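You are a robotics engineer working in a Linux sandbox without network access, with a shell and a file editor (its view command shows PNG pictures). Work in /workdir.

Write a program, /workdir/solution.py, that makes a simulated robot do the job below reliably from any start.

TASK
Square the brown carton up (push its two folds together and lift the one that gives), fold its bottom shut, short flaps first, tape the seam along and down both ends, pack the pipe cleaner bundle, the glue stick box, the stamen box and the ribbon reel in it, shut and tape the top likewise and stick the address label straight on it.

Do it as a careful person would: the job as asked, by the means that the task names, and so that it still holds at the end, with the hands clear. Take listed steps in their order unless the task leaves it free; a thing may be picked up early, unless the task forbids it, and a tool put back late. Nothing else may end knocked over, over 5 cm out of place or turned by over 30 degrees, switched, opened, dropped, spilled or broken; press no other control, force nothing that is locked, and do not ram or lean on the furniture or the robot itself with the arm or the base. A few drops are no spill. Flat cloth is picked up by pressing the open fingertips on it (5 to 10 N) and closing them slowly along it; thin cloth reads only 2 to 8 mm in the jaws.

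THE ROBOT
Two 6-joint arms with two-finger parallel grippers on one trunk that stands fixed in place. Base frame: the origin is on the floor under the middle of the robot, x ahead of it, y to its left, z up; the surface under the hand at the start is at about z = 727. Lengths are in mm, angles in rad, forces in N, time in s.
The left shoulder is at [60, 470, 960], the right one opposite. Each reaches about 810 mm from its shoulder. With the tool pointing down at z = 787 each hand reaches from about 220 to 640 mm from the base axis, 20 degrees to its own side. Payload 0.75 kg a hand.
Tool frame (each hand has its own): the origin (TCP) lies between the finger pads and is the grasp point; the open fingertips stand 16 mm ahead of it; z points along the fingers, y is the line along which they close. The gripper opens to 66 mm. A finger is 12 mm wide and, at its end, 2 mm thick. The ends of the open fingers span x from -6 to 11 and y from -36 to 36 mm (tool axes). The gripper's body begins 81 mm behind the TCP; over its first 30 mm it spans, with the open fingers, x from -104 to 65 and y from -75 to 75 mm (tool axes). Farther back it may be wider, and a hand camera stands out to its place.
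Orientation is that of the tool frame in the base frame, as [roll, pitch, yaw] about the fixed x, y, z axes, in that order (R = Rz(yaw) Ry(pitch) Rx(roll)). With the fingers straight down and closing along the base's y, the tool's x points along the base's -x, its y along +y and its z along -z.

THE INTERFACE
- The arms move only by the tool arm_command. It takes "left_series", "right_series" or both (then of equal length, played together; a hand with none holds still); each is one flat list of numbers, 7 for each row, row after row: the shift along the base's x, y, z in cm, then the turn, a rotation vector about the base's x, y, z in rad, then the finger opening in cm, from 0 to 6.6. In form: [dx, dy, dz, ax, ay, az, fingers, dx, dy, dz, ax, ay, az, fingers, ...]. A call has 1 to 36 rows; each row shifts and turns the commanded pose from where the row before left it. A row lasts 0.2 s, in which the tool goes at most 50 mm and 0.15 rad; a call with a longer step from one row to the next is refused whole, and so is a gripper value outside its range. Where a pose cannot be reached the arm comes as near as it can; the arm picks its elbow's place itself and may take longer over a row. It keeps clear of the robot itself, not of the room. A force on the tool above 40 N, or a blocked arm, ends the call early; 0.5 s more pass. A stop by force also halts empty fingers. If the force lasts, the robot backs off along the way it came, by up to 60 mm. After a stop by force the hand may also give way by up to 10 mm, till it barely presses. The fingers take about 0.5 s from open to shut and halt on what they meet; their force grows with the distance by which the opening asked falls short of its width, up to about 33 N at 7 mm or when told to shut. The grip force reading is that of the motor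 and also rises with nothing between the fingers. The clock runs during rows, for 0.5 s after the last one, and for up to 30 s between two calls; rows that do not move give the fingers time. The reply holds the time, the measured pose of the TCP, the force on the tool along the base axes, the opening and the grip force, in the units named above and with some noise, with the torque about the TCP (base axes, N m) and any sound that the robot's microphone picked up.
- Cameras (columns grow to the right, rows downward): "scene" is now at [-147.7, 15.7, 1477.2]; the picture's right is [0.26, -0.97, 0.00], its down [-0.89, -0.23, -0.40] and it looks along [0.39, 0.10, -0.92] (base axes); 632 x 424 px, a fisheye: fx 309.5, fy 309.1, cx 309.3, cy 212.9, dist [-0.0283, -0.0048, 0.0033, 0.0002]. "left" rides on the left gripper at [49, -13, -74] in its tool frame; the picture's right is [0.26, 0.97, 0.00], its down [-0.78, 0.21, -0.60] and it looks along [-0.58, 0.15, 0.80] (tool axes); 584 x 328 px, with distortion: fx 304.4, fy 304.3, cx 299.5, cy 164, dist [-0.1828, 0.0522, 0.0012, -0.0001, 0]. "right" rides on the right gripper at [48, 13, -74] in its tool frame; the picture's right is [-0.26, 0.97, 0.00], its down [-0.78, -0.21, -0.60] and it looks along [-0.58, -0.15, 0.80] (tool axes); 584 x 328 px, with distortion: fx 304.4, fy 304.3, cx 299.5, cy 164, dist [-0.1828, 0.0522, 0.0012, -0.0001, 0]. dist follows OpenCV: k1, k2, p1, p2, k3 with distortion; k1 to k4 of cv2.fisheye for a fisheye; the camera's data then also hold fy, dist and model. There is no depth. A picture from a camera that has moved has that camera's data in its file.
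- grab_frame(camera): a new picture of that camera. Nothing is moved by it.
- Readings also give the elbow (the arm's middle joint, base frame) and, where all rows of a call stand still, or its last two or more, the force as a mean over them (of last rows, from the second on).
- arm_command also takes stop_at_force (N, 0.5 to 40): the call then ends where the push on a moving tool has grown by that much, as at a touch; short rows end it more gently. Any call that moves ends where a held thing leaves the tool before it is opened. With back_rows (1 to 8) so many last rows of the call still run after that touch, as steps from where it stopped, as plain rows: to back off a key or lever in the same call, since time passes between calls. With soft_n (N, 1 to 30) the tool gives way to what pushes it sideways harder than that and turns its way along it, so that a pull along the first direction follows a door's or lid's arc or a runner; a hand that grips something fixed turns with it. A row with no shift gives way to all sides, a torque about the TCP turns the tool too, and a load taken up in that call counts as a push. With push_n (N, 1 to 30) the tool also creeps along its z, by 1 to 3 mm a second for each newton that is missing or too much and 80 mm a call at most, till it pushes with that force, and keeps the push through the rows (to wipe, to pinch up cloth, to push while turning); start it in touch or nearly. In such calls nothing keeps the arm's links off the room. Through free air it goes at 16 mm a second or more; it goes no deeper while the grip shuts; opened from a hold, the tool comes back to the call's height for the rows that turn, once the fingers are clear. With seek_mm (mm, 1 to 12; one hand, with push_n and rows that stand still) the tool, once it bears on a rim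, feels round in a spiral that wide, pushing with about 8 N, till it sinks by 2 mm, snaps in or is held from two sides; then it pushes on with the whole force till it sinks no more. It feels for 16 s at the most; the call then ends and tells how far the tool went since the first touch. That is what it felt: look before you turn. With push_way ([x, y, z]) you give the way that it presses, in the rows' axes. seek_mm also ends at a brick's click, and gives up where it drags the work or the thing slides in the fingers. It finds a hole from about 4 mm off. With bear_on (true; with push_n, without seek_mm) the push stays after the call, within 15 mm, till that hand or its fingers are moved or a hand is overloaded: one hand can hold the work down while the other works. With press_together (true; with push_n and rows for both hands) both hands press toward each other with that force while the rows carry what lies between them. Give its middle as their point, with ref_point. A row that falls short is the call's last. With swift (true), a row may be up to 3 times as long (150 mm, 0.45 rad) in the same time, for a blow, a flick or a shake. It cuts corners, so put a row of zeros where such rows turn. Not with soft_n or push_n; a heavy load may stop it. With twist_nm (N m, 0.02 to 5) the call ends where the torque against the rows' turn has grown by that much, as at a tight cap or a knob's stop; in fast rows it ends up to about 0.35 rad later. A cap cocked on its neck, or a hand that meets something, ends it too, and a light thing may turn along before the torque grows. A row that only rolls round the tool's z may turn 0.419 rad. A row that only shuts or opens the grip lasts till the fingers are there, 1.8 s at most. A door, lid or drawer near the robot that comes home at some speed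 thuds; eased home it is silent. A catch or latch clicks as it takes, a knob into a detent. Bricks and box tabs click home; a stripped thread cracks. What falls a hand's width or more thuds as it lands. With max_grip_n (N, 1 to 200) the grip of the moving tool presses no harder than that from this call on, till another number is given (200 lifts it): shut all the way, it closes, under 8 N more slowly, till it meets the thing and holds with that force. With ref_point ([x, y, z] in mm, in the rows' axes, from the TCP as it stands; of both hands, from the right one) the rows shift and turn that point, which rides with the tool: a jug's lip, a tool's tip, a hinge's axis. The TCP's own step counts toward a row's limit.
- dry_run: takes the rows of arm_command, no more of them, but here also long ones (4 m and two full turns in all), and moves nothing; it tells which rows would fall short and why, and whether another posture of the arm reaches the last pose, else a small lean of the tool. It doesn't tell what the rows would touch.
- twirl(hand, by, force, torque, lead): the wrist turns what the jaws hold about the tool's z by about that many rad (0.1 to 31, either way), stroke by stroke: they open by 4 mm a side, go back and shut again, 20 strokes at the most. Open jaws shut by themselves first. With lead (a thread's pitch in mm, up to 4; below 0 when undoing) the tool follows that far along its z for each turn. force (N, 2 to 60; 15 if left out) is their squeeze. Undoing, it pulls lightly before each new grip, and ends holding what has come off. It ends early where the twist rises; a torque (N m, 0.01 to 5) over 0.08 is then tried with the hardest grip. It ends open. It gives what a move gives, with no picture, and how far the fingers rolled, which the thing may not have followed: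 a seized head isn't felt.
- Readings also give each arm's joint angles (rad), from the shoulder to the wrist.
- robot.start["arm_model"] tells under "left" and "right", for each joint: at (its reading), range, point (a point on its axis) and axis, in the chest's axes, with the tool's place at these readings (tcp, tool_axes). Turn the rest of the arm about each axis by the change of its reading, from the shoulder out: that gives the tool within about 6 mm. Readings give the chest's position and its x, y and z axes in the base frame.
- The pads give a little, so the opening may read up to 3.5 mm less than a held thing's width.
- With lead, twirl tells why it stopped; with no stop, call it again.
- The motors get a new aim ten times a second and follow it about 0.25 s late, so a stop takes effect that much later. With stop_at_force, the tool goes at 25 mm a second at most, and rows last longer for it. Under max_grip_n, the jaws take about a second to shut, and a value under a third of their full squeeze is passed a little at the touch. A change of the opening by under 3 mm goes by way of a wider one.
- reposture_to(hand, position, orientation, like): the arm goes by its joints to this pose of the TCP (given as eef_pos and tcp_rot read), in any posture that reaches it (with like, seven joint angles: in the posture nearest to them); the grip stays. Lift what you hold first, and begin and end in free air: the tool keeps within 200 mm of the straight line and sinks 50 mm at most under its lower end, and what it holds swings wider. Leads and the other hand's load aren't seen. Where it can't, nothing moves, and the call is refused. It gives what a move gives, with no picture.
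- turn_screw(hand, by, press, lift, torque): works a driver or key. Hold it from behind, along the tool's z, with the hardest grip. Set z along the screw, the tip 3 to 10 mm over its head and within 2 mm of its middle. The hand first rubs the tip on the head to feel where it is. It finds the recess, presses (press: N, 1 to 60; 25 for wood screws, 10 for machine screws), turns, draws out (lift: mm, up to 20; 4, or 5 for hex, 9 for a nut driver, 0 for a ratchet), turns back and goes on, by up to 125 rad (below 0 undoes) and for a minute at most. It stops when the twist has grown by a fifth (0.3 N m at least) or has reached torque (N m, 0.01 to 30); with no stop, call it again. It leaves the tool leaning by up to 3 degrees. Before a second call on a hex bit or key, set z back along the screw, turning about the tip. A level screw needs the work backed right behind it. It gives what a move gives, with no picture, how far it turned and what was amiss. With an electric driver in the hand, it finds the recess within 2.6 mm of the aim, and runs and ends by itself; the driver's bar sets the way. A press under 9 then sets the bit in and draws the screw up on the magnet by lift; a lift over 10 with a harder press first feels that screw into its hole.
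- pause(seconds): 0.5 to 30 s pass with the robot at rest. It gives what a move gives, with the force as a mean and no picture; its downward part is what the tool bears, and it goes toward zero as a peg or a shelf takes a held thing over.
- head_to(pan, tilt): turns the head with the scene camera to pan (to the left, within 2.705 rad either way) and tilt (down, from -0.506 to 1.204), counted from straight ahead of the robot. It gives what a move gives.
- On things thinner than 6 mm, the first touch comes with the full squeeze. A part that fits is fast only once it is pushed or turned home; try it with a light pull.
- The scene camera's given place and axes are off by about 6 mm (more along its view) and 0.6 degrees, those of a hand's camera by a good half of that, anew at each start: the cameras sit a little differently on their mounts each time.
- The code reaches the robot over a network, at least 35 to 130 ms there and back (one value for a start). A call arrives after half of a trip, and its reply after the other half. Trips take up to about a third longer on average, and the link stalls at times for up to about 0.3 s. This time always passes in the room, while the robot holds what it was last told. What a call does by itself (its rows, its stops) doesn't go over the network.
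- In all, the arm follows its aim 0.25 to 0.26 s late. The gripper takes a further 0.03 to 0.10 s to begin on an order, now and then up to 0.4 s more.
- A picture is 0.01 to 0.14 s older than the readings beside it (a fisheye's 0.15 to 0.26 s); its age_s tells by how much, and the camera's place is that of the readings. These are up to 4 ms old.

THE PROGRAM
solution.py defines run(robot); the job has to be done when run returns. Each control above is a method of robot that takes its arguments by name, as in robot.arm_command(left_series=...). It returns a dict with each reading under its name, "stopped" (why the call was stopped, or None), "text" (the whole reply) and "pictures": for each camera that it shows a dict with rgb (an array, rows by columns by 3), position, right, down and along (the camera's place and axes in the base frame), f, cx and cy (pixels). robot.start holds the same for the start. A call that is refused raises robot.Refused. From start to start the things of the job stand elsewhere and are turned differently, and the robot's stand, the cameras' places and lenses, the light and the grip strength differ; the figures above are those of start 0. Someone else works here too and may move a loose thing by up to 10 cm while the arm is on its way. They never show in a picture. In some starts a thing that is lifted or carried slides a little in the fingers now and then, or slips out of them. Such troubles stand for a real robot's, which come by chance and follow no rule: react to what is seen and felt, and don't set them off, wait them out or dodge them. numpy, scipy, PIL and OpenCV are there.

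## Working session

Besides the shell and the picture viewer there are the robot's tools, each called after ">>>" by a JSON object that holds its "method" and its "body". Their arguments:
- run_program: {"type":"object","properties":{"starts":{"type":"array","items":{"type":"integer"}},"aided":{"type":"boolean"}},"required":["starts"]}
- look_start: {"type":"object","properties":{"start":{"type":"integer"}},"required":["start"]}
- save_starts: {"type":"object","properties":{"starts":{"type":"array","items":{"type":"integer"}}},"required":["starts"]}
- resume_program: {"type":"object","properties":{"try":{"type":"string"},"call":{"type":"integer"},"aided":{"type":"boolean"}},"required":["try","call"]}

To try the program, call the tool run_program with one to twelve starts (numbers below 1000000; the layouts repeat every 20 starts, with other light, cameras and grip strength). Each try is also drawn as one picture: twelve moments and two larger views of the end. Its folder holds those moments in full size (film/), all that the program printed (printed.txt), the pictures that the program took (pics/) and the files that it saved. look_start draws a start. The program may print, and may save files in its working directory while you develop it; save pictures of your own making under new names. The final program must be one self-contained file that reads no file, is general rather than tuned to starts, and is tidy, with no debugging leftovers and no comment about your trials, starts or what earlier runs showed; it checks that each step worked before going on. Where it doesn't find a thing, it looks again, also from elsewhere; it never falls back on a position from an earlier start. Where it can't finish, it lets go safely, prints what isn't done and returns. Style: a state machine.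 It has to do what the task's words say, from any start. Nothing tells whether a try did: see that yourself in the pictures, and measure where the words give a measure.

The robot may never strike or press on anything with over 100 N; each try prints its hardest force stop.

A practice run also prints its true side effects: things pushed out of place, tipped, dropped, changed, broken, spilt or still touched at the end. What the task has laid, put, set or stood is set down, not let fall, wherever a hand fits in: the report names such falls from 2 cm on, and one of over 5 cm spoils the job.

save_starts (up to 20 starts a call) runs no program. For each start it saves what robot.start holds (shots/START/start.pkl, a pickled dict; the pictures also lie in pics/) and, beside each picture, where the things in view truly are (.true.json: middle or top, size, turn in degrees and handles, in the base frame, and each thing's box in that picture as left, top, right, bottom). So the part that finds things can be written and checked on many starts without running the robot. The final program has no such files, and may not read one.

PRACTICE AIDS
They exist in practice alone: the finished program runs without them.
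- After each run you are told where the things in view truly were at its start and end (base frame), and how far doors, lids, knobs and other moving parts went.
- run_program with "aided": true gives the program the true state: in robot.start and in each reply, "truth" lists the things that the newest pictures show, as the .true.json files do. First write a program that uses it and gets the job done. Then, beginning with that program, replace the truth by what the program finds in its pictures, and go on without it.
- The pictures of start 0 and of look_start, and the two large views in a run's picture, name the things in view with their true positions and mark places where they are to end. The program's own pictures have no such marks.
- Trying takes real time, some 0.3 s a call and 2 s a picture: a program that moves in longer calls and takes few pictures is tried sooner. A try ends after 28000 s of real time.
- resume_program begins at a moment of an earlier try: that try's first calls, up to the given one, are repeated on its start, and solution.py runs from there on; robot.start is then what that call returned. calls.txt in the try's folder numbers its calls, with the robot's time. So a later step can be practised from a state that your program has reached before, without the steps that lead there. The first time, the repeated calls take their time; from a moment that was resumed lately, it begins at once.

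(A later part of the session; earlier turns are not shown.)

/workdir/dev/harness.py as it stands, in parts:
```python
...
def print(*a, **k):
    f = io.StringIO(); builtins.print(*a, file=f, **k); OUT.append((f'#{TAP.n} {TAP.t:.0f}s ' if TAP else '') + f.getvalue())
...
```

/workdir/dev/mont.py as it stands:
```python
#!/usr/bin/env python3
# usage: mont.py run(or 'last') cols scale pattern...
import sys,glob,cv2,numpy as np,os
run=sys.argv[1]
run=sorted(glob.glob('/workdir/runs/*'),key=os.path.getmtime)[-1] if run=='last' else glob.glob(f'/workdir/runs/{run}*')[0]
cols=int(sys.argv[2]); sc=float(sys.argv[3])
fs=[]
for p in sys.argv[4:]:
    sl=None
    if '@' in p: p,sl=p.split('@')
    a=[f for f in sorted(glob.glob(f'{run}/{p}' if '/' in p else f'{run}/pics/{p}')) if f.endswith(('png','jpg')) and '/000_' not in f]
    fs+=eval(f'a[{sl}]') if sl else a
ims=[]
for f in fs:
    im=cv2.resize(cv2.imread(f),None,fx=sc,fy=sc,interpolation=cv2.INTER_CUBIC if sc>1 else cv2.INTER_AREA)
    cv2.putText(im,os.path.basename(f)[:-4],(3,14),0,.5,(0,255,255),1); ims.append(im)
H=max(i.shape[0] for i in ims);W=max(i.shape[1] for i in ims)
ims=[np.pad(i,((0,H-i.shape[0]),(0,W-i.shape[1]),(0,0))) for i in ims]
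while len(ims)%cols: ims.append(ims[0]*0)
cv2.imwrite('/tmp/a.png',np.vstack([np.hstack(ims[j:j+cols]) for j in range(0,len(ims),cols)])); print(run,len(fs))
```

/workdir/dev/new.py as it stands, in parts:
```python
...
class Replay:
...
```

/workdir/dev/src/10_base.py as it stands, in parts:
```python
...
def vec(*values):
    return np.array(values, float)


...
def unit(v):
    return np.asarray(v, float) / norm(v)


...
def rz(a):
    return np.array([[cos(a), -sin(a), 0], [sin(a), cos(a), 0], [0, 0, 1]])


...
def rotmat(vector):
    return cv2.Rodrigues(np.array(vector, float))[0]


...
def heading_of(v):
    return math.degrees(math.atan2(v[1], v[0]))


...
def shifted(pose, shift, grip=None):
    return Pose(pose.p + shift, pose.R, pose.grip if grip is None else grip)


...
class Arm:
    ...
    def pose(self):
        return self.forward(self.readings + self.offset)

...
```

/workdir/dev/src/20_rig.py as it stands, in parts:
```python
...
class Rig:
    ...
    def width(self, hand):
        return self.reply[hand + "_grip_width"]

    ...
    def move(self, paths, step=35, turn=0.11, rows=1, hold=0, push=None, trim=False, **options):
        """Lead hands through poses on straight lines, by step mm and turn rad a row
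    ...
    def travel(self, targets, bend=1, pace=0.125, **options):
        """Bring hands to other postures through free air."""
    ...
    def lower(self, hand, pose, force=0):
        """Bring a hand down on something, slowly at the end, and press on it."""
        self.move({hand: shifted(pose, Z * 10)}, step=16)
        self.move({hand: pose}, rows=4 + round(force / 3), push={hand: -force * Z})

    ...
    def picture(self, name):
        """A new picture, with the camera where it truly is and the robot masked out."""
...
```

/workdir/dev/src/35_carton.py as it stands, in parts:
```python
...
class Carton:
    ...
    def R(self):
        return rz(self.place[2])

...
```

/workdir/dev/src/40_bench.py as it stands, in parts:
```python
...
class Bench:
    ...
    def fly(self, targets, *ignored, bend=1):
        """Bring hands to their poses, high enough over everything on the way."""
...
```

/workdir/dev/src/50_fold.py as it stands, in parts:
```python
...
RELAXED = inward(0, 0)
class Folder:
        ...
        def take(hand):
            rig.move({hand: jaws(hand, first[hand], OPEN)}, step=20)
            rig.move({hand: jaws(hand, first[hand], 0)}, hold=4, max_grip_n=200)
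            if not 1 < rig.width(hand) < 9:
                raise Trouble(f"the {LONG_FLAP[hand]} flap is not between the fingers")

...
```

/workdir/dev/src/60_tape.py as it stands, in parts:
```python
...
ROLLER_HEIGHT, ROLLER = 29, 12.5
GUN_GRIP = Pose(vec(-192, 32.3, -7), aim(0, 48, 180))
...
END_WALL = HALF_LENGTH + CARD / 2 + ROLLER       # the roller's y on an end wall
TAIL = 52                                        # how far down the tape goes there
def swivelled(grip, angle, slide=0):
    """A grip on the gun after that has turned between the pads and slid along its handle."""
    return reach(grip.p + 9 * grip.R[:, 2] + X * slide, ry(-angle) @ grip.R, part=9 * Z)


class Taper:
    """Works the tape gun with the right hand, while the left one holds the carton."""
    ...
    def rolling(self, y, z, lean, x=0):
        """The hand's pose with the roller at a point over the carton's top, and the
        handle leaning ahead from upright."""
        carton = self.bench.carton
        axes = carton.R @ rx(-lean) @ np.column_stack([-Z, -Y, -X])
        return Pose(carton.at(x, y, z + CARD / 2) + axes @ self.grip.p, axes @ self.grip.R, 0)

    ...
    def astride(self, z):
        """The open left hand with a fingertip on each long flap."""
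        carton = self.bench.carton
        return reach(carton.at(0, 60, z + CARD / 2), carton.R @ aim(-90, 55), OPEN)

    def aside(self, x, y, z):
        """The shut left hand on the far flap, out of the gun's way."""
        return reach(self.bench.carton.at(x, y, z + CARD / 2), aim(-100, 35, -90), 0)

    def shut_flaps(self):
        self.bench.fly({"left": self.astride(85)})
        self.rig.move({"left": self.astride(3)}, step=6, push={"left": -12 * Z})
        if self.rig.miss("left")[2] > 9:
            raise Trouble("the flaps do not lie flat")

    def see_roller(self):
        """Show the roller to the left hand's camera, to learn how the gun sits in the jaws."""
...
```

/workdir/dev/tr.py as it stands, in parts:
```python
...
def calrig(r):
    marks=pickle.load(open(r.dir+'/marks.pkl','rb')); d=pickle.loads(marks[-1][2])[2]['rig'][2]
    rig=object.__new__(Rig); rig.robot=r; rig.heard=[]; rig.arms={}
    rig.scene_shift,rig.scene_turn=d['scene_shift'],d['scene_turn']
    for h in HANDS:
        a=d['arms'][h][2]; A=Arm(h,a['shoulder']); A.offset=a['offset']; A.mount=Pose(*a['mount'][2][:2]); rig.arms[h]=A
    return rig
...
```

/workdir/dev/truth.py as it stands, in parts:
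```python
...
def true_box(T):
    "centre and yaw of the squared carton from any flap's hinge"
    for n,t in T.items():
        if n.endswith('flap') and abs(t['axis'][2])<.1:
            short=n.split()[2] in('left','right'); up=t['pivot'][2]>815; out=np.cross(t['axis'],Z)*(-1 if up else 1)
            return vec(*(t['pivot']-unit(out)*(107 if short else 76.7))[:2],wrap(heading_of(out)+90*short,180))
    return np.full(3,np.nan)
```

View /tmp/a.png

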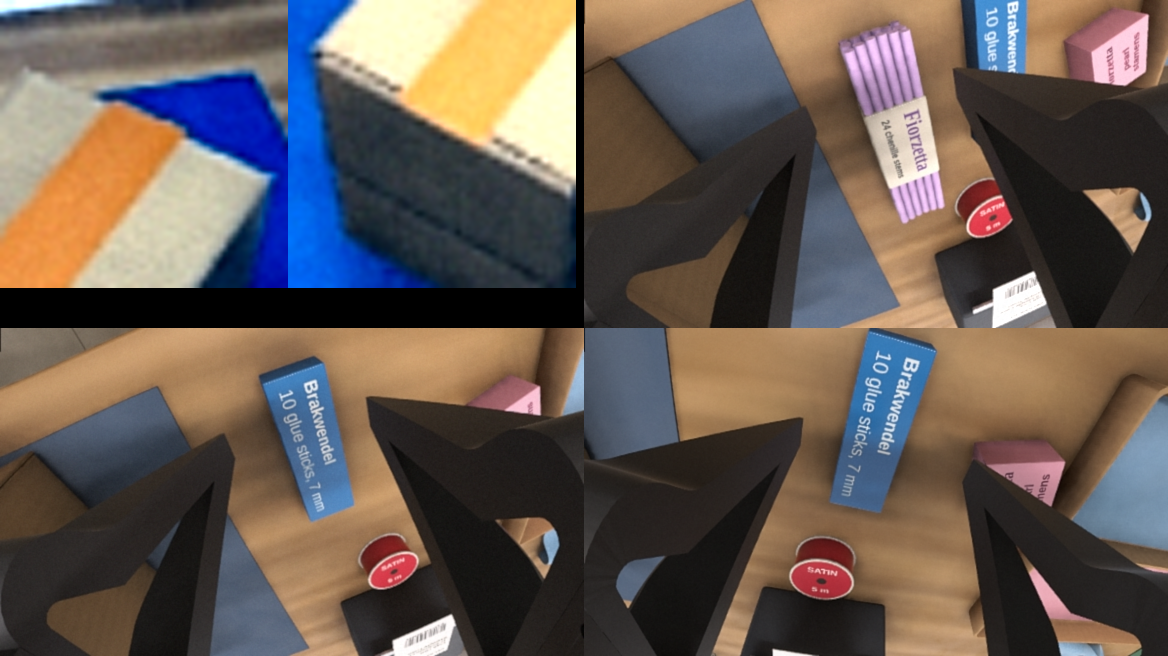

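```bash
cd /workdir/dev; export OMP_NUM_THREADS=1; ./pr 038_start12 150 | grep -A10 '^#141' | tr -s ' '; cat > /tmp/v.py <<'EOF'
exec(open('/workdir/dev/tr.py').read().split("if __name__")[0])
for run,ns,yaw in(('038_start16',range(134,157),46),('038_start12',range(139,147),45)):
  r=Replay(run); rig=calrig(r)
  for n in ns:
    e=r.by[n]
    if 'right_series' not in e['kw']: continue
    rig.take(e); t={t['name']:t for t in e['truth']}.get('blue tape gun'); P=rig.arms['right'].pose()
    c,h=vec(*t['centre']),vec(*t['handles'][0]); d=unit(c-h)@P.R
    print(n,e['right_grip_width'],e['right_gripper_force'],'handle',(h-P.p)@P.R,'swivel %.1f side %.1f'%(np.degrees(np.arctan2(d[2],d[0])),np.degrees(np.arcsin(d[1]))),'M',(vec(*e['right_moment'])@P.R*100).round(),np.degrees(rig.arms['right'].readings).round())
EOF
python3 /tmp/v.py | tr -s ' '
```

```text
#141 340s roller [ -5.5 124.2 -9.2] true [-16.9 127.5 -9.7] miss [-5.5 -1. 2.8] F [-1. -0. -2.] box [-9.2 0.7 0.8]
#142 341s TEXT ['heard: rip'] 
#142 341s roller [ -6.6 110.9 -8.1] true [-14.9 127.5 -22.4] miss [ -6.6 -10.4 5.9] F [ 4. 12. -4.] box [-9.2 0.7 0.8]
#143 344s TEXT ['heard: rip'] 
#143 344s roller [ -9.1 109.6 -40.6] true [-18.2 128.4 -55.8] miss [ -9.1 -11.6 11.4] F [-1. 6. -2.] box [-9.2 0.7 0.8]
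#144 346s TEXT ['heard: snap'] 
#144 346s roller [ -5. 111. -44.9] true [-16.5 131.4 -54.1] miss [ -5. -10.2 7.1] F [ 3. 9. -2.] box [-9.2 0.7 0.8]
#145 348s roller [ -4.8 129.8 -49.7] true [-13.2 152. -58.6] miss [-4.8 -3.4 2.3] F [-3. -3. -4.] box [-9.2 0.7 0.8]
#146 350s roller [ 0.7 166.2 59.4] true [ -6.8 175.8 56.4] miss [ 0.7 1.2 -0.6] F [ 1. 2. -7.] box [-9.2 0.7 0.8]
#148 355s roller [ -1.9 -192.9 83.7] true [ -11.9 -182.9 80.3] miss [-1.9 -2.9 3.7] F [-4. 3. -8.] box [-9.2 0.7 0.8]
#155 372s == tape -> check_tape bbf=90 fbf=90 lbf=90 lw=90 rbf=90 rw=90
134 21.8 32.9 handle [-17.5 2.6 -38.9] swivel 49.5 side -10.1 M [-6. 3. -0.] [ 18. -1. 103. 27. 44. -44.]
135 22.1 32.9 handle [-17.3 4.7 -38.6] swivel 49.3 side -13.0 M [ 64. 5. -65.] [ 20. -2. 104. 25. 44. -39.]
136 22.3 33.3 handle [-16.3 4.7 -38.3] swivel 49.6 side -13.6 M [ 68. -17. -54.] [ 20. -3. 98. 22. 52. -34.]
137 22.3 32.6 handle [-16.6 5.5 -39.3] swivel 49.6 side -13.9 M [ 17. -16. -12.] [ 20. -3. 96. 22. 54. -34.]
138 21.8 32.6 handle [-16.2 2.5 -38.9] swivel 49.6 side -10.9 M [-17. 14. 13.] [ 25. -5. 96. 19. 54. -26.]
139 21.8 32.5 handle [-16.6 2. -38.5] swivel 49.5 side -10.3 M [-22. -13. 26.] [ 26. -6. 97. 18. 54. -27.]
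140 21.8 33.1 handle [-17.9 1. -39.9] swivel 49.5 side -10.2 M [-10. 0. -1.] [ 52. -10. 101. -14. 51. 8.]
146 21.8 33.3 handle [-18.7 0.7 -39.2] swivel 48.7 side -10.9 M [ 25. -3. -33.] [ 75. -2. 96. -42. 64. 31.]
147 22.0 32.7 handle [-20.1 -0.1 -39. ] swivel 47.6 side -11.1 M [ 31. -6. -48.] [ 89. 12. 86. -55. 78. 38.]
148 21.8 33.0 handle [-20.3 -1.6 -39.8] swivel 48.1 side -10.1 M [-37. -10. 24.] [ 93. 17. 81. -58. 83. 36.]
149 21.8 32.9 handle [-20.4 -2.2 -40. ] swivel 48.6 side -10.0 M [-45. -3. 27.] [ 98. 29. 74. -62. 89. 37.]
150 22.9 33.2 handle [-19. -6.9 -38.1] swivel 47.7 side -4.7 M [-79. 5. 78.] [ 97. 28. 76. -62. 89. 36.]
151 23.0 32.4 handle [-18.6 -6.1 -38.4] swivel 48.1 side -4.0 M [-81. 16. 76.] [ 97. 30. 79. -63. 87. 40.]
152 23.0 33.1 handle [-19.5 -6.2 -38.2] swivel 47.8 side -3.1 M [-29. -1. 39.] [ 90. 15. 90. -54. 73. 42.]
153 23.0 32.9 handle [-18.5 -6.3 -37.3] swivel 48.0 side -3.4 M [-23. -16. 14.] [ 91. 17. 88. -54. 74. 45.]
154 22.9 33.6 handle [-17.1 -5.5 -39.1] swivel 49.9 side -4.5 M [-10. -17. 6.] [ 78. 2. 79. -29. 70. 30.]
156 22.3 33.0 handle [-15.4 -2. -37.9] swivel 50.0 side -6.3 M [ 7. -10. 2.] [ 10. 5. 70. 23. 72. -38.]
139 21.8 33.2 handle [-17.3 3.2 -42.7] swivel 47.3 side -11.7 M [ 32. 1. -42.] [ 88. 5. 94. -57. 78. 37.]
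140 21.8 33.1 handle [-17.5 2.2 -42.6] swivel 47.8 side -10.5 M [-34. -6. 22.] [ 92. 11. 91. -60. 84. 35.]
141 21.8 33.5 handle [-17.7 0.8 -42.4] swivel 47.6 side -10.3 M [-33. 6. 28.] [ 97. 22. 85. -64. 89. 37.]
142 23.1 32.6 handle [-15.1 -4.7 -42.2] swivel 49.1 side -4.3 M [-101. -20. 92.] [ 96. 22. 86. -64. 89. 36.]
143 23.1 33.2 handle [-15.7 -4.4 -42.4] swivel 48.8 side -3.9 M [-99. 15. 87.] [ 97. 24. 89. -64. 87. 41.]
144 23.1 33.3 handle [-15.2 -3.4 -42.1] swivel 48.3 side -4.4 M [-34. 0. 48.] [ 90. 9. 99. -57. 73. 42.]
145 22.8 33.0 handle [-15.2 -4.2 -42. ] swivel 48.9 side -3.9 M [-6. -2. 16.] [ 91. 10. 98. -56. 74. 44.]
146 21.8 33.3 handle [-13. 1.6 -40.2] swivel 49.2 side -8.7 M [-11. -12. 8.] [ 77. -6. 87. -31. 70. 27.]
```

```bash
cd /workdir/dev; export OMP_NUM_THREADS=1; cat > /tmp/v.py <<'EOF'
exec(open('/workdir/dev/tr.py').read().split("if __name__")[0])
for run,ns,yaw in(('038_start16',(134,136,140,146,147,149,150,151,152),44.5),('038_start12',(126,128,141,142,143),45)):
  r=Replay(run); rig=calrig(r)
  for n in ns:
    e=r.by[n]; T={t['name']:t for t in e['truth']}
    rig.take(e); t=T.get('blue tape gun'); P=rig.arms['right'].pose(); B=rz(true_box(T)[2])
    c,h=vec(*t['centre']),vec(*t['handles'][0]); G0=P.R@swivelled(GUN_GRIP,7).R.T
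    def G(v): return rotmat(P.R[:,2]*v[0])@rotmat(P.R[:,1]*v[1])@G0
    v=least_squares(lambda v:G(v)@unit([93,17.7,0])-unit(c-h),[0,0]).x
    print(n,'tilt',t['tilt'],'yaw',t['yaw'],'pry',np.degrees(v),'model tilt %.1f yaw %.1f'%(np.degrees(np.arccos(G(v)[2,2])),heading_of(G(v)[:,0])),'axis in box',np.degrees(G(v)[:,2]@B)[1:],'unpried',np.degrees(G0[:,2]@B)[1:],t.get('foot_top_z'))
EOF
python3 /tmp/v.py | tr -s ' '
```

```text
134 tilt 91 yaw 30.0 pry [ 1. -0.6] model tilt 91.2 yaw 45.7 axis in box [-0.9 -1.2] unpried [-1.6 -0.6] [842.0, 1151.0]
136 tilt 90 yaw -59.0 pry [-4.3 0.1] model tilt 88.9 yaw -97.3 axis in box [-3.9 1.1] unpried [-0.6 1.1] [877.0, 1187.0]
140 tilt 91 yaw -40.0 pry [ 0.8 -0.6] model tilt 91.0 yaw -37.7 axis in box [-0.1 -1. ] unpried [-0.7 -0.3] [903.0, 1225.0]
146 tilt 90 yaw -45.0 pry [-0.1 0.3] model tilt 90.0 yaw -44.2 axis in box [-1.1 -0. ] unpried [-1.1 -0.3] [901.0, 1233.0]
147 tilt 90 yaw -45.0 pry [-0.5 1.5] model tilt 89.2 yaw -45.9 axis in box [-0.5 0.8] unpried [-1.1 -0.6] [900.0, 1216.0]
149 tilt 88 yaw -46.0 pry [1.2 0.3] model tilt 89.3 yaw -45.2 axis in box [-0.7 0.7] unpried [-1.5 1.2] [877.0, 1162.0]
150 tilt 88 yaw -48.0 pry [9.2 0.3] model tilt 93.0 yaw -46.1 axis in box [ 3.3 -3. ] unpried [-1.2 2.2] [865.0, 1162.0]
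151 tilt 87 yaw -48.0 pry [10.2 -0.1] model tilt 93.5 yaw -46.0 axis in box [ 4. -3.5] unpried [-0.6 2.7] [830.0, 1128.0]
152 tilt 87 yaw -48.0 pry [11.5 0.2] model tilt 92.4 yaw -45.6 axis in box [ 4.7 -2.4] unpried [-2.5 2.3] [832.0, 1161.0]
126 tilt 91 yaw 39.0 pry [ 1.5 -0.4] model tilt 91.3 yaw 63.5 axis in box [ 1.7 -1.3] unpried [ 0.6 -0.8] [844.0, 1153.0]
128 tilt 90 yaw -67.0 pry [-4.5 0.3] model tilt 89.1 yaw -91.7 axis in box [-2.8 0.9] unpried [0.7 0.6] [880.0, 1189.0]
141 tilt 88 yaw -48.0 pry [0.7 1.3] model tilt 88.4 yaw -47.8 axis in box [1.6 1.6] unpried [0.2 1.2] [878.0, 1163.0]
142 tilt 87 yaw -48.0 pry [10. -1.1] model tilt 94.3 yaw -45.7 axis in box [ 4.5 -4.3] unpried [0.7 2.4] [865.0, 1163.0]
143 tilt 88 yaw -48.0 pry [10.6 -0.8] model tilt 94.3 yaw -46.3 axis in box [ 5. -4.2] unpried [0.7 2.6] [832.0, 1130.0]
```

```bash
cd /workdir/dev; cat > x_exp.py <<'EOF'
def extra():
    def tape(self):
        rig, carton = self.rig, self.bench.carton
        def roll(force, *steps, **options):
            rig.move({"right": [self.rolling(*step) for step in steps]}, push={"right": carton.R @ vec(0, *force)}, **options); print('     ^',force,steps[-1],rig.width('right'))
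        self.bench.fly({"right": self.rolling(-185, 35, 0)})
        self.shut_flaps(); self.see_roller()
        roll((0, 0), (-END_WALL - 16, -TAIL, 0), step=20, trim=True)
        roll((1, 0), (-END_WALL, -75, 0), step=3, hold=2)
        roll((1, 0), (-END_WALL, -50, 0), step=6)
        roll((2, 0), (-END_WALL, -50, 0), rows=2)
        roll((2, 0), (-END_WALL, -25, 0), step=6)
        roll((3, 0), (-END_WALL, -25, 0), rows=2)
        roll((3, 0), (-END_WALL, -4, 0), step=6)
        roll((0, 0), (-END_WALL, 0, 0), rows=4)
        roll((0, 0), (2 - END_WALL, 17, 0), (-98, 17, 0), step=5)
        roll((0, -2), (-95, ROLLER, 0), rows=4)
        roll((0, -2), (-60, ROLLER, 5), step=7)
        roll((0, -4), (-60, ROLLER, 5), rows=2)
        roll((0, -4), (-30, ROLLER, 8), step=7)
        roll((1, -8), (0, ROLLER, 10), step=7)
        rig.move({"left": self.astride(45)}, step=12, push=RELAXED)
        rig.move({"left": shifted(self.astride(55), carton.R @ (70, 10, 0), 0)})
        rig.travel({"left": self.aside(55, 20, 40)})
        rig.lower("left", self.aside(55, 20, 2), 12)
        roll((1, -8), (50, ROLLER, 25), step=8)
        roll((0.5, -7), (88, ROLLER, 40), step=6)
        roll((0, 0), (100, ROLLER, 45), rows=4); rig.picture('right')
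        roll((0, 0), (END_WALL + 4, ROLLER, 55), (END_WALL + 4, -10, 60), step=4); rig.picture('right')
        for k,f in enumerate((1,2,3,4,5,6)):
            roll((-f, 0), (END_WALL, -14-6*k, 60), rows=3)
        rig.picture('right'); rig.picture('scene')
        roll((-5, 0), (END_WALL, -TAIL, 60), step=5)
        roll((-3, 0), (END_WALL, -TAIL, 45), step=6)
        roll((-3, 0), (END_WALL, -TAIL, 35), step=6)
        roll((0, 0), (END_WALL + 12, -TAIL, 35), rows=4)
        roll((0, 0), (165, -TAIL, 30), (165, 60, 10), step=20)
        rig.move({"left": self.aside(65, 20, 60)}, step=12, push=RELAXED)
        roll((0, 0), (-190, 80, 0)); rig.picture('scene'); rig.picture('right')
        raise Halt
    Taper.tape=tape
EOF
./bld fails=1 tmax=500 roll=1 from=038_start16:tape x_exp.py
```

```text
resume 038_start16 123
```

>>> {"method": "resume_program", "body": {"try": "038_start16", "call": 123, "aided": true}}

```text
start 16: the program ran to its end; ended at 372 s after 52 calls; force stops 0; side effects: post gun is still touched; picture: runs/039_start16/film.png
truly, at the start (base frame, mm): brown carton middle [433.0, -105.0, 729.0], turned -90.0 degrees; pipe cleaner bundle middle [383.0, 82.0, 737.0], turned 0.0 degrees; brown carton inside top [388.0, -105.0, 805.0], turned -90.0 degrees; glue stick box middle [363.0, 155.0, 734.0], turned -2.0 degrees; stamen box middle [376.0, 247.0, 739.0], turned -163.0 degrees; ribbon reel middle [488.0, 140.0, 737.0], turned 92.0 degrees; address label middle [556.0, 145.0, 800.0], turned -90.0 degrees; brown carton front bottom flap middle [344.0, -105.0, 729.0], turned to 0.0 degrees (shut 90.0, open 0.0); brown carton back bottom flap middle [344.0, -255.0, 738.0], turned to 0.0 degrees (shut 90.0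, open 0.0); brown carton left bottom flap middle [348.0, -75.0, 735.0], turned to 0.0 degrees (shut 90.0, open 0.0); brown carton back wall middle [433.0, -255.0, 738.0], turned to 178.0 degrees (shut 90.0, open 0.0); brown carton left wall middle [433.0, -75.0, 735.0], turned to 2.0 degrees (shut 90.0, open 0.0); brown carton front top flap middle [522.0, -105.0, 729.0], turned to 0.0 degrees (shut 90.0, open 0.0); brown carton back top flap middle [522.0, -255.0, 738.0], turned to 0.0 degrees (shut 90.0, open 0.0); brown carton left top flap middle [518.0, -75.0, 735.0], turned to 0.0 degrees (shut 90.0, open 0.0); label feeder middle [594.0, 145.0, 762.0], turned -90.0 degrees
truly, at the end (base frame, mm): brown carton middle [305.0, -213.0, 853.0], turned -42.0 degrees; pipe cleaner bundle middle [383.0, 82.0, 737.0], turned 0.0 degrees; brown carton inside top [357.0, -156.0, 898.0], turned -42.0 degrees; glue stick box middle [363.0, 155.0, 734.0], turned -2.0 degrees; stamen box middle [376.0, 247.0, 739.0], turned -163.0 degrees; ribbon reel middle [488.0, 140.0, 737.0], turned 92.0 degrees; address label middle [556.0, 145.0, 800.0], turned -90.0 degrees; blue tape gun middle [522.0, -325.0, 1123.0], turned 125.0 degrees; brown carton back bottom flap middle [383.0, -128.0, 904.0], turned to 90.3 degrees (shut 90.0, open 0.0); brown carton left bottom flap middle [306.0, -110.0, 900.0], turned to 90.0 degrees (shut 90.0, open 0.0); brown carton back wall middle [409.0, -99.0, 853.0], turned to 90.1 degrees (shut 90.0, open 0.0); brown carton front bottom flap middle [331.0, -185.0, 904.0], turned to 90.2 degrees (shut 90.0, open 0.0); brown carton left wall middle [278.0, -84.0, 853.0], turned to 89.9 degrees (shut 90.0, open 0.0); brown carton right wall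 middle [436.0, -228.0, 853.0], turned to 89.9 degrees (shut 90.0, open 0.0); brown carton left top flap middle [278.0, -84.0, 769.0], turned to 0.0 degrees (shut 90.0, open 0.0); brown carton front top flap middle [305.0, -213.0, 765.0], turned to 0.2 degrees (shut 90.0, open 0.0)
truly, parts that move: brown carton front bottom flap turns from 90 (shut) to 0 (open) degrees: 0 at the start, 0 to 90.3 on the way, 90.2 at the end; brown carton back bottom flap turns from 90 (shut) to 0 (open) degrees: 0 at the start, -3.8 to 90.3 on the way, 90.3 at the end; brown carton left bottom flap turns from 90 (shut) to 0 (open) degrees: 0 at the start, 0 to 129.5 on the way, 90 at the end; brown carton back wall turns from 90 (shut) to 0 (open) degrees: 178 at the start, 45 to 178 on the way, 90.1 at the end; brown carton left wall turns from 90 (shut) to 0 (open) degrees: 2 at the start, 2 to 135 on the way, 89.9 at the end; brown carton front top flap turns from 90 (shut) to 0 (open) degrees: 0 at the start, 0 to 3.9 on the way, 0.2 at the end; brown carton back top flap turns from 90 (shut) to 0 (open) degrees: 0 at the start, -1.5 to 3.6 on the way, -0.8 at the end; brown carton left top flap turns from 90 (shut) to 0 (open) degrees: 0 at the start, 0 to 0 on the way, 0 at the end
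```

```bash
cd /workdir/dev; ./pr 039 170 | tr -s ' ' | sed 's/ miss \[[^]]*\]//; s/TEXT//' | awk '/\^/{printf " %s\n", substr($0, index($0,"^")); next} /heard/{printf "%s ", substr($0,index($0,"heard")+6); next} {printf "%s", $0}' | cut -c1-190; python3 mont.py 039 3 0.75 '*.png@-6:'
```

```text
#124 284s fit [ 356. -158. 46.2] err [ 2.9 -0.8 1.7] 0.38 [50, 46, 81, 83]#131 304s roller [ 5.3 -24.6 30.4] true [ 10.1 -21.3 30.4] F [ 6. -1. -1.] box [-5.9 -2.2 -1.7]#133 306s roller [ 2.
#135 311s roller [ -0.1 -122.3 -77.2] true [ -0.9 -117.3 -78. ] F [ 5. -5. -2.] box [-5.9 -2.2 -1.7] ^ (1, 0) (-121.25, -75, 0) 21.8
#136 312s roller [ -1.9 -121.9 -53. ] true [ -5.4 -116.8 -53.6] F [ 1. -3. -7.] box [-5.9 -2.2 -1.7] ^ (1, 0) (-121.25, -50, 0) 21.8
#137 313s roller [ -2.3 -121.7 -51.9] true [ -4.4 -116.5 -53. ] F [ 1. -4. -7.] box [-5.9 -2.2 -1.7] ^ (2, 0) (-121.25, -50, 0) 21.8
#138 315s roller [ -1.8 -120.2 -27.7] true [ -4.6 -118.9 -30.2] F [ 2. -4. -8.] box [-5.9 -2.2 -1.7] ^ (2, 0) (-121.25, -25, 0) 21.8
 rip']  #139 316s roller [ -2.4 -118.6 -27.5] true [ -5.2 -116.4 -28.9] F [ 2. -5. -6.] box [-5.9 -2.2 -1.7] ^ (3, 0) (-121.25, -25, 0) 22.0
 rip']  #140 317s roller [ -1.7 -116.2 -6.4] true [ -3.7 -116.8 -9.2] F [ 2. -5. -8.] box [-5.9 -2.2 -1.7] ^ (3, 0) (-121.25, -4, 0) 22.0
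#141 318s roller [ -1. -118.1 -3.2] true [ -3.4 -118.6 -5.5] F [ 1. -1. -6.] box [-5.9 -2.2 -1.7] ^ (0, 0) (-121.25, 0, 0) 22.0
#142 321s roller [ 1.8 -98. 16.4] true [ 1. -97.4 14.5] F [ 5. -3. -2.] box [-5.9 -2.2 -1.7] ^ (0, 0) (-98, 17, 0) 21.8
#143 322s roller [ 2.3 -98.4 14.3] true [ -1.6 -97. 12.2] F [ 5. -3. 2.] box [-5.9 -2.2 -1.7] ^ (0, -2) (-95, 12.5, 0) 21.8
#144 324s roller [ 2.3 -60.7 13.8] true [ -0.3 -59.1 12.2] F [ 6. -2. 1.] box [-5.9 -2.2 -1.7] ^ (0, -2) (-60, 12.5, 5) 21.8
 snap, rip']  #145 325s roller [ 1.9 -60.4 13.8] true [ -1.5 -59.1 12.2] F [ 3. -1. 3.] box [-5.9 -2.2 -1.7] ^ (0, -4) (-60, 12.5, 5) 21.8
 rip']  #146 327s roller [ 2. -32.2 13.7] true [ -1.2 -32.9 12.1] F [3. 0. 3.] box [-5.9 -2.2 -1.7] ^ (0, -4) (-30, 12.5, 8) 21.8
 rip']  #147 329s roller [-3.3 2.6 13.2] true [-5.7 3.1 11.5] F [-1. -2. 6.] box [-5.9 -2.2 -1.7] ^ (1, -8) (0, 12.5, 10) 21.8
 rip']  #153 340s roller [ 0.8 55.2 12.3] true [-5.4 56.1 11.8] F [-3. -3. 3.] box [-4.9 -1.2 -1.7] ^ (1, -8) (50, 12.5, 25) 21.8
 rip, rip']  #154 344s roller [-0. 91.8 10. ] true [-5.7 91.1 11.1] F [-4. -5. 2.] box [-4.9 -1.2 -1.7] ^ (0.5, -7) (88, 12.5, 40) 22.0
 rip']  #155 345s roller [-6.5 98.6 12.7] true [-11.9 98.5 13.4] F [-5. -5. -6.] box [-4.9 -1.2 -1.7] ^ (0, 0) (100, 12.5, 45) 21.8
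#157 351s roller [ -5.9 123.2 -7.2] true [-12. 125. -7.] F [-2. -4. -4.] box [-4.9 -1.2 -1.7] ^ (0, 0) (125.25, -10, 60) 21.8
#159 352s roller [ -6.4 121.8 -12.3] true [-13. 125.6 -14.9] F [ 5. 9. -4.] box [-4.9 -1.2 -1.7] ^ (-1, 0) (121.25, -14, 60) 21.8
 rip']  #160 353s roller [ -7.3 120.6 -14.2] true [-15.5 124.3 -16.6] F [ 1. 5. -2.] box [-4.9 -1.2 -1.7] ^ (-2, 0) (121.25, -20, 60) 22.0
#161 354s roller [ -8.8 117.8 -19.6] true [-17.6 123.6 -23.9] F [ 1. 7. -1.] box [-4.9 -1.2 -1.7] ^ (-3, 0) (121.25, -26, 60) 22.0
#162 356s roller [-10. 113.4 -24.3] true [-18.5 124.1 -32.9] F [-1. 4. -2.] box [-4.9 -1.2 -1.7] ^ (-4, 0) (121.25, -32, 60) 22.3
#163 357s roller [-10.6 109.9 -26.6] true [-19. 124.7 -41.7] F [ 0. 7. -0.] box [-3.3 -0.7 -1.2] ^ (-5, 0) (121.25, -38, 60) 22.9
#164 358s roller [-11.6 104.3 -32.8] true [-20.1 119.9 -48.5] F [ 0. 9. -2.] box [ 1.3 -0.9 0.8] ^ (-6, 0) (121.25, -44, 60) 23.0
#167 359s roller [-10.1 104.8 -37. ] true [-17.8 119.8 -52.9] F [ 0. 6. -1.] box [ 1.3 -0.9 0.8] ^ (-5, 0) (121.25, -52, 60) 23.0
#168 362s roller [ -8.4 101.3 -46.3] true [-16.1 118.4 -57.6] F [ 4. 7. -4.] box [ 1.3 -0.9 0.8] ^ (-3, 0) (121.25, -52, 45) 23.0
 snap']  #169 363s roller [ -7.1 103.8 -45.1] true [-13.6 126. -55.4] F [ 4. 7. -1.] box [ 1.3 -0.9 0.8] ^ (-3, 0) (121.25, -52, 35) 23.0
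#170 365s roller [ -5.8 131. -51.6] true [-12.1 153.7 -59.8] F [-3. -4. -5.] box [ 1.3 -0.9 0.8] ^ (0, 0) (133.25, -52, 35) 23.0
#171 367s roller [ -1.4 165.9 56.9] true [ -5.4 187.2 57.1] F [ 2. 1. -6.] box [ 1.3 -0.9 0.8] ^ (0, 0) (165, 60, 10) 22.9
#173 372s roller [ -1.5 -193.6 79.7] true [ -3.6 -175.4 79.5] F [-4. 3. -8.] box [0.8 1.6 1.2] ^ (0, 0) (-190, 80, 0) 22.7
#175 372s == tape -> None bbf=90 fbf=90 lbf=90 lw=90 rw=90
/workdir/runs/039_start16 6
```

View /tmp/a.png

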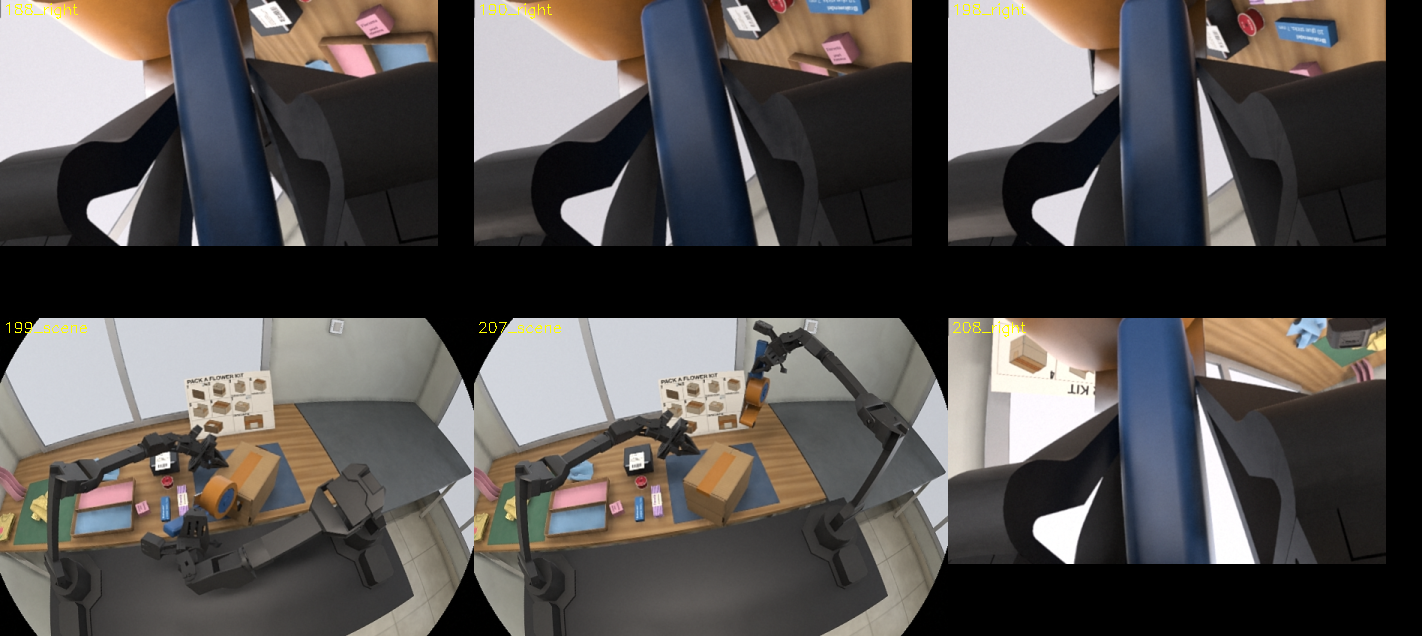

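```bash
cd /workdir; wc -l dev/src/*
```

```text
  295 dev/src/10_base.py
  219 dev/src/20_rig.py
  256 dev/src/30_things.py
  146 dev/src/35_carton.py
  155 dev/src/40_bench.py
  144 dev/src/45_items.py
  258 dev/src/50_fold.py
  214 dev/src/60_tape.py
  256 dev/src/80_job.py
 1943 total
```

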